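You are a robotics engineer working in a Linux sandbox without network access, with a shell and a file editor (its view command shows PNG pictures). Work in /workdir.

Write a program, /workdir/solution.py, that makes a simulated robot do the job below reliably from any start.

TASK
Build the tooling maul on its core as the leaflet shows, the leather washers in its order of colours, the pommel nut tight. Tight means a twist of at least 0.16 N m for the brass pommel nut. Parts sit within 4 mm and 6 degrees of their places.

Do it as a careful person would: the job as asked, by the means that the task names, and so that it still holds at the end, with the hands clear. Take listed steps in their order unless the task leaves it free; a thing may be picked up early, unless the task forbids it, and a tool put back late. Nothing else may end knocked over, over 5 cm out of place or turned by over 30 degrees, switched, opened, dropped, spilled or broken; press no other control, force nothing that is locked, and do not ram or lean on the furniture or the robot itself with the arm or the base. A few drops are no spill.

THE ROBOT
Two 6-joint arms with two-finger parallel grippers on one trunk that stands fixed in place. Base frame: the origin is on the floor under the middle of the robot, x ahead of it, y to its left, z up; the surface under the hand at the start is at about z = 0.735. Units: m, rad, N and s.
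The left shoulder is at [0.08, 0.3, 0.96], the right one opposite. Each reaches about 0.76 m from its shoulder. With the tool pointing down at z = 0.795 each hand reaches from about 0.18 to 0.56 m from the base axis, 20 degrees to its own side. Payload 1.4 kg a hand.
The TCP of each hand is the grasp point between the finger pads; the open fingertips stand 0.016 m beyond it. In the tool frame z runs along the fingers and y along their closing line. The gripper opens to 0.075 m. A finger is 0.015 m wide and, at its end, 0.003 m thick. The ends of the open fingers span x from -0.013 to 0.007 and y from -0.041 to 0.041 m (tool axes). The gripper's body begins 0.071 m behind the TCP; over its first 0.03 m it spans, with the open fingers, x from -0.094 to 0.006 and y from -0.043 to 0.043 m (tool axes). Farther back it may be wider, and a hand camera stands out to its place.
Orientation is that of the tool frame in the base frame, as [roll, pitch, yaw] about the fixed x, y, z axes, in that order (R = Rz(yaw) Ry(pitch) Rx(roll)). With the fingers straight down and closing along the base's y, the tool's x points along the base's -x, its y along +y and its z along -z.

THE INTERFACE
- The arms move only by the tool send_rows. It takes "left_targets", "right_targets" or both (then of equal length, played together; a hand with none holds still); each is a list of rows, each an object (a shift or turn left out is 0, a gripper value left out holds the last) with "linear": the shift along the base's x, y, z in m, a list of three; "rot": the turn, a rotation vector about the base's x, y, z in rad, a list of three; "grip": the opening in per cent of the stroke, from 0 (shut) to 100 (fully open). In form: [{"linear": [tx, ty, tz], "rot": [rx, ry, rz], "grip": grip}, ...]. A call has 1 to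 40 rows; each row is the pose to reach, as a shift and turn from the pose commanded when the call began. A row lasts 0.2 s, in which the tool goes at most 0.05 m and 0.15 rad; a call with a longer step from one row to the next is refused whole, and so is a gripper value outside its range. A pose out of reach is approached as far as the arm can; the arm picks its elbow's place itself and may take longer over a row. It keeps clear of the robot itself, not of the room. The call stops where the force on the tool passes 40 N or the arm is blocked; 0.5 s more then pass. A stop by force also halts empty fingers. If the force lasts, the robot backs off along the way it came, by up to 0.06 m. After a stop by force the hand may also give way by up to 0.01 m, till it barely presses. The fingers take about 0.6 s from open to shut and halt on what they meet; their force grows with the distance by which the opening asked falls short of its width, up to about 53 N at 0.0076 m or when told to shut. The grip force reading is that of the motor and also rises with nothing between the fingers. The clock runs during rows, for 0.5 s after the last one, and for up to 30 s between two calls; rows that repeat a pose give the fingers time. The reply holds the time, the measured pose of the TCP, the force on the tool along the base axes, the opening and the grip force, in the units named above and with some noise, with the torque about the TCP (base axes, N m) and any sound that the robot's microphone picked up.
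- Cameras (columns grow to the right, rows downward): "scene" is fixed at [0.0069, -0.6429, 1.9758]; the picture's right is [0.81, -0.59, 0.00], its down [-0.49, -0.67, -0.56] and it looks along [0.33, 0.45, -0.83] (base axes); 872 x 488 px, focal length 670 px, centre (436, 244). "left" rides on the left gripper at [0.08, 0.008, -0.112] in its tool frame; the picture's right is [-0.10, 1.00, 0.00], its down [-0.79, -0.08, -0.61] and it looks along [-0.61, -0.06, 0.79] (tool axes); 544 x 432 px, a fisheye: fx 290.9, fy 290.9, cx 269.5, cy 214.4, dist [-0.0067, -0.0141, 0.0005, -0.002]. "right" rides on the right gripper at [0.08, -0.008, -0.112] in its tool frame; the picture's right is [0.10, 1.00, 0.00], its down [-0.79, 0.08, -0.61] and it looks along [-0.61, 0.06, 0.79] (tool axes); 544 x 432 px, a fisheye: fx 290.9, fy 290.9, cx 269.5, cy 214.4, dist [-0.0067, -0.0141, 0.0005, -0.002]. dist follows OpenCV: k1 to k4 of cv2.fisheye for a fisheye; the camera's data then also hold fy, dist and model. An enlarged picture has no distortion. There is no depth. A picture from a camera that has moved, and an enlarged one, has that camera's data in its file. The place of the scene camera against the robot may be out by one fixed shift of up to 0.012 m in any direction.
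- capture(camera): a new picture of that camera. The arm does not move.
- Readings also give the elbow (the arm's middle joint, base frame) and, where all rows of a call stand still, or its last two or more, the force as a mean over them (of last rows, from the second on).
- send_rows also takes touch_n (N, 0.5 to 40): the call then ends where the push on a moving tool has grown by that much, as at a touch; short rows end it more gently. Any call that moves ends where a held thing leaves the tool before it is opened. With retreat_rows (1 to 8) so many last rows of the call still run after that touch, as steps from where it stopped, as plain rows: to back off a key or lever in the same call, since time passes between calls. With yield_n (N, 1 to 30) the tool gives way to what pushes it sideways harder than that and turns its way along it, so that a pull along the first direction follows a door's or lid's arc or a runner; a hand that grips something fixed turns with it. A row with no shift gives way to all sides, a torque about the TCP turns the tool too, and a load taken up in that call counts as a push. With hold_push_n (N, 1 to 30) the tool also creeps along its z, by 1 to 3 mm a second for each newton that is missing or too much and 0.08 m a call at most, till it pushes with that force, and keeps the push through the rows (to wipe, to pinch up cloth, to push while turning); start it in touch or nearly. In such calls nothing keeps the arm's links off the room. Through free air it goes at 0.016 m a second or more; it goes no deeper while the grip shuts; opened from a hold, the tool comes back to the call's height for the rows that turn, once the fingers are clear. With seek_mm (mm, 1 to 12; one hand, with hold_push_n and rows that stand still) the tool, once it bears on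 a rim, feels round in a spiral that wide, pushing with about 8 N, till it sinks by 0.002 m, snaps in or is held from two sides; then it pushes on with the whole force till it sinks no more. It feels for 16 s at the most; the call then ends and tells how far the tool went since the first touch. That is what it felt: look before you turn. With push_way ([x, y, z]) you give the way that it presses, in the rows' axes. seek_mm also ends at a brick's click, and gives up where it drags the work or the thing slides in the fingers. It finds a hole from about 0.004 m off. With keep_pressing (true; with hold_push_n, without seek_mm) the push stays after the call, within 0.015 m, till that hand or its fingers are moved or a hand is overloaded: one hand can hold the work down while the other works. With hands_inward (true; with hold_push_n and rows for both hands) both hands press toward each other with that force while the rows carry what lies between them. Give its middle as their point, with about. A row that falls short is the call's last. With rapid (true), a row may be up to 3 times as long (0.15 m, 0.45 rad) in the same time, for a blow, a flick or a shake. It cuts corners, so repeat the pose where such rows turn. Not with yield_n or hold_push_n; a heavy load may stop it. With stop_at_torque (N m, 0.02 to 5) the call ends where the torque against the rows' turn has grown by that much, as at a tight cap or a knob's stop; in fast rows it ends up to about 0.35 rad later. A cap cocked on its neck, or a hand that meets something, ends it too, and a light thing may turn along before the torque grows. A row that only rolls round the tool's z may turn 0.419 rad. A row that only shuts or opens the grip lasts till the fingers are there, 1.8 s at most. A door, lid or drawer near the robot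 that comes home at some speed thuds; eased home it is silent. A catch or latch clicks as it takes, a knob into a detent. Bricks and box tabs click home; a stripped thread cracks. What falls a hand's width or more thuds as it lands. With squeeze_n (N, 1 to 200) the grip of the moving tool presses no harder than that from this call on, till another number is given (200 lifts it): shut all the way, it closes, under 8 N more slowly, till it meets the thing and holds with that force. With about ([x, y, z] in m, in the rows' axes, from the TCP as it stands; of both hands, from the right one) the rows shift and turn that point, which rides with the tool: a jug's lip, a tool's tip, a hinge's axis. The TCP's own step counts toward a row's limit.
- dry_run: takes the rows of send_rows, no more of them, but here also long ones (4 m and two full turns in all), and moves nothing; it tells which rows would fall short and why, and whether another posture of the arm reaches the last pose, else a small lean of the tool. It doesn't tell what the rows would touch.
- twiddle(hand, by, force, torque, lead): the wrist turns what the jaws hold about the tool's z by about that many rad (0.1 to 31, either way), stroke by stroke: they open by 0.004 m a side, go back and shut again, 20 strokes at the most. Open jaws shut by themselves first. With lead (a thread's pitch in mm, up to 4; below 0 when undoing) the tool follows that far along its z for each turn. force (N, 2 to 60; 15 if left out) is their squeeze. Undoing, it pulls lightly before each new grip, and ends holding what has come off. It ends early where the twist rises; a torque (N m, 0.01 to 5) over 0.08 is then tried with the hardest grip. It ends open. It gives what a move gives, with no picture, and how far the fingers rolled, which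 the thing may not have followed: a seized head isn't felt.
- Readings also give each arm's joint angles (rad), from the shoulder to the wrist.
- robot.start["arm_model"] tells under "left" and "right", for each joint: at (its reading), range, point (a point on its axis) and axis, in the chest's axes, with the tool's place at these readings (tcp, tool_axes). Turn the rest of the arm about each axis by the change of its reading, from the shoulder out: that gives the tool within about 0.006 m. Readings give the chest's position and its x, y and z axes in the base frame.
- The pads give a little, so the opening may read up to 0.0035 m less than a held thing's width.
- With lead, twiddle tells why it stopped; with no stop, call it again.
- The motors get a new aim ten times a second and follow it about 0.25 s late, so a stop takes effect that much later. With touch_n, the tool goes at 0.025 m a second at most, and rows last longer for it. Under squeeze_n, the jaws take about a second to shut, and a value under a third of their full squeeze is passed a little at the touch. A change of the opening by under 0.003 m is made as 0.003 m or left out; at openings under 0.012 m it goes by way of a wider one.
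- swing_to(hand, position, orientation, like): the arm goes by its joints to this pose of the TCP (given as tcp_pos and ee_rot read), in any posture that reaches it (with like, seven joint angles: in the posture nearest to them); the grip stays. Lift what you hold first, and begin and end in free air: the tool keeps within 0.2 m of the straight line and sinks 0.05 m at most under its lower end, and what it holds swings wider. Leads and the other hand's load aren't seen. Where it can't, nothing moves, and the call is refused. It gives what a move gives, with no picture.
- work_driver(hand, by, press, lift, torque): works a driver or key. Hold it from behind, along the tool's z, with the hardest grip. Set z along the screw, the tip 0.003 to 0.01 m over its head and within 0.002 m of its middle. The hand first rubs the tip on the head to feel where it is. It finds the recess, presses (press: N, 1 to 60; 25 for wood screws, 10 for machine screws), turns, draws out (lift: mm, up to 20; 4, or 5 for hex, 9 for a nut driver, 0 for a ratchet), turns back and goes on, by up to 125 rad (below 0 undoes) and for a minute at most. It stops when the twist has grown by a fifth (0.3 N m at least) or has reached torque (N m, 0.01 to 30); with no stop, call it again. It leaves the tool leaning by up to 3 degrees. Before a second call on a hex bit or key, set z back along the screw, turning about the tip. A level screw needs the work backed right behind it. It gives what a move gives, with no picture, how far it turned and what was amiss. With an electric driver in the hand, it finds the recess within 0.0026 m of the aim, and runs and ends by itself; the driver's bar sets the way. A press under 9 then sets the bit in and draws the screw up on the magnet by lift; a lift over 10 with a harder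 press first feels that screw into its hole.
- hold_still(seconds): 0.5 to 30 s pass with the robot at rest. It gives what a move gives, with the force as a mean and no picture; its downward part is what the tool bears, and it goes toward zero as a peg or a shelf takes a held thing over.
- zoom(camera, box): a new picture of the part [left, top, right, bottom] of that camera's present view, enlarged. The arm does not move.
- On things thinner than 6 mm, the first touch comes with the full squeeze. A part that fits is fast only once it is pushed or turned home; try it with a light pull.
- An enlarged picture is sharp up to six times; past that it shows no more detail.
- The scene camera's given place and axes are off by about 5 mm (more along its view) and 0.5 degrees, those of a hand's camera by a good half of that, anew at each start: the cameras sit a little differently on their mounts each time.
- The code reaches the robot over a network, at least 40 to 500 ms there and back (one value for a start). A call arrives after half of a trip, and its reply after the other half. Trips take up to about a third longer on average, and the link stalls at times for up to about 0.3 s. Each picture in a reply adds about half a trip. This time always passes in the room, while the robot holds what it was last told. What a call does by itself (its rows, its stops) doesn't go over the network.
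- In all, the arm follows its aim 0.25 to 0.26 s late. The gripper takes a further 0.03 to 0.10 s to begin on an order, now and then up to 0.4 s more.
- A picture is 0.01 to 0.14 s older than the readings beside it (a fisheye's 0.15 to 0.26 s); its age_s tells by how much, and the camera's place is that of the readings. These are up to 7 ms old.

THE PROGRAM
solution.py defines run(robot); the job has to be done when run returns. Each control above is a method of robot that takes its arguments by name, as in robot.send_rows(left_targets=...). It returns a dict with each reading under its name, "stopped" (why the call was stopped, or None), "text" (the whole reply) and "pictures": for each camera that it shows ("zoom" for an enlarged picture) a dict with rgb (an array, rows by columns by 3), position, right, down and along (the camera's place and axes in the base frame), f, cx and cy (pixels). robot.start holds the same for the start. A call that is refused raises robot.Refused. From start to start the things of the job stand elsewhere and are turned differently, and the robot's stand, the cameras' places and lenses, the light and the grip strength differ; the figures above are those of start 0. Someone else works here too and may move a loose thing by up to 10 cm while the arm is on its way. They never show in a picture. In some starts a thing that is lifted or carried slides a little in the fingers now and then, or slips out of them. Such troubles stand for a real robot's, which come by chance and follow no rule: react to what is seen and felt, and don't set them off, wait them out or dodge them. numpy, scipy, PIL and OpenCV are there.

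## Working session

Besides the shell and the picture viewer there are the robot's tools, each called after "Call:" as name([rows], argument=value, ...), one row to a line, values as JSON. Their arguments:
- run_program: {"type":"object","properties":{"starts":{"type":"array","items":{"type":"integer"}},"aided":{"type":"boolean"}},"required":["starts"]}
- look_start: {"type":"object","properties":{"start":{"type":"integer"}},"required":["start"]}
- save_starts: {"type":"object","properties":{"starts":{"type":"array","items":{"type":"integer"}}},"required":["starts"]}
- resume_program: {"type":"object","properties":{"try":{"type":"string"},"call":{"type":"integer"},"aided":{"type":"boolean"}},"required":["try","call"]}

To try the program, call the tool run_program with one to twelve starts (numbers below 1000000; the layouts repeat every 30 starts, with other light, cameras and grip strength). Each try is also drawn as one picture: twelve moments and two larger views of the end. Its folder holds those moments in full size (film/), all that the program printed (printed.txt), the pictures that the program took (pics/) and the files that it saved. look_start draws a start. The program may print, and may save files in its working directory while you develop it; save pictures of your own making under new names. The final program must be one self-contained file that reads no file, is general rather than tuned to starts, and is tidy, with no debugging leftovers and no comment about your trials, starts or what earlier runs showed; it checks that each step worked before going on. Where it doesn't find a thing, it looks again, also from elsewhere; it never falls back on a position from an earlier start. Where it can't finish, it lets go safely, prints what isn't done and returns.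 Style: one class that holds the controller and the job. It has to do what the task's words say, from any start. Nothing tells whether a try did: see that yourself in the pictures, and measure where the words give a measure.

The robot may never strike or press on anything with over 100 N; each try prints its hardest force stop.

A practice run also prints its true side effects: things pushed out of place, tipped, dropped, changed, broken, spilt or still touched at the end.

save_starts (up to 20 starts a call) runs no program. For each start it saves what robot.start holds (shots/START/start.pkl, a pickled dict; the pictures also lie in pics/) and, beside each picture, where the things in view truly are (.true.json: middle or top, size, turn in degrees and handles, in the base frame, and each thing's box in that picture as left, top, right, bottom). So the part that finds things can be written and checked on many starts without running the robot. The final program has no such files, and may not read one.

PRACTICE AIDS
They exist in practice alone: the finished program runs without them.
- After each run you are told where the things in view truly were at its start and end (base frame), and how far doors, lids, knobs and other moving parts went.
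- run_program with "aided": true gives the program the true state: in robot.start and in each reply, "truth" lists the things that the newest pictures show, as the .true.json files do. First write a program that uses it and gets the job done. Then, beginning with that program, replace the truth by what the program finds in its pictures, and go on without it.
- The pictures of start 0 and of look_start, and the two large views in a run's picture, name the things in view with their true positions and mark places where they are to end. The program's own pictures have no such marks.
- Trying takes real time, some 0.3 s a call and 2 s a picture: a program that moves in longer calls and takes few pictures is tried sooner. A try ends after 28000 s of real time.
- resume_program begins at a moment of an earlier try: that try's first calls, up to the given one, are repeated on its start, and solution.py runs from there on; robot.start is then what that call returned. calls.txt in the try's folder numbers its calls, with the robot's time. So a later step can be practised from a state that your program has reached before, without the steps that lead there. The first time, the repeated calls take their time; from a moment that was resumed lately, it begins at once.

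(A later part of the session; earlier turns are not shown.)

View /workdir/tmp/v.png

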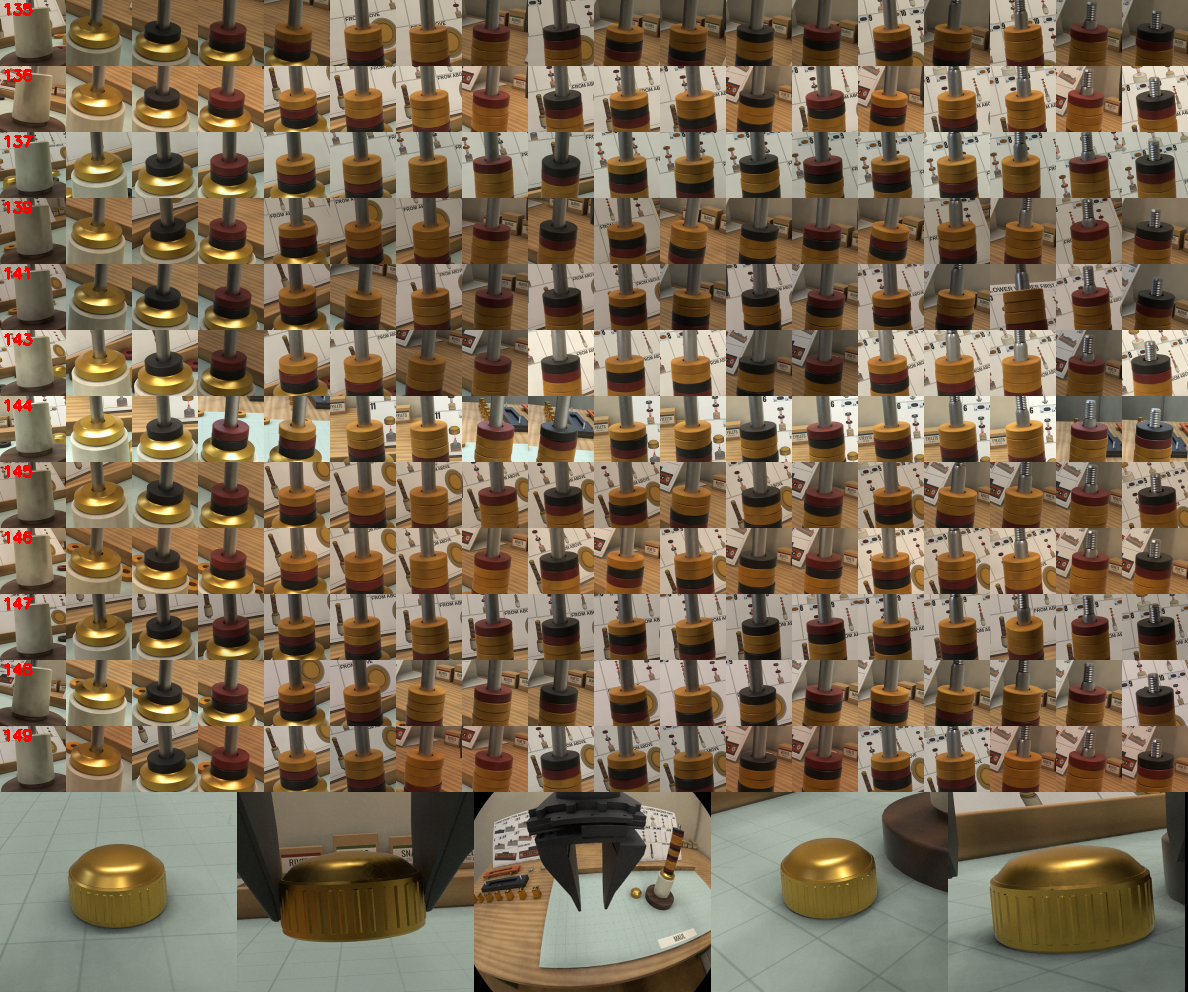

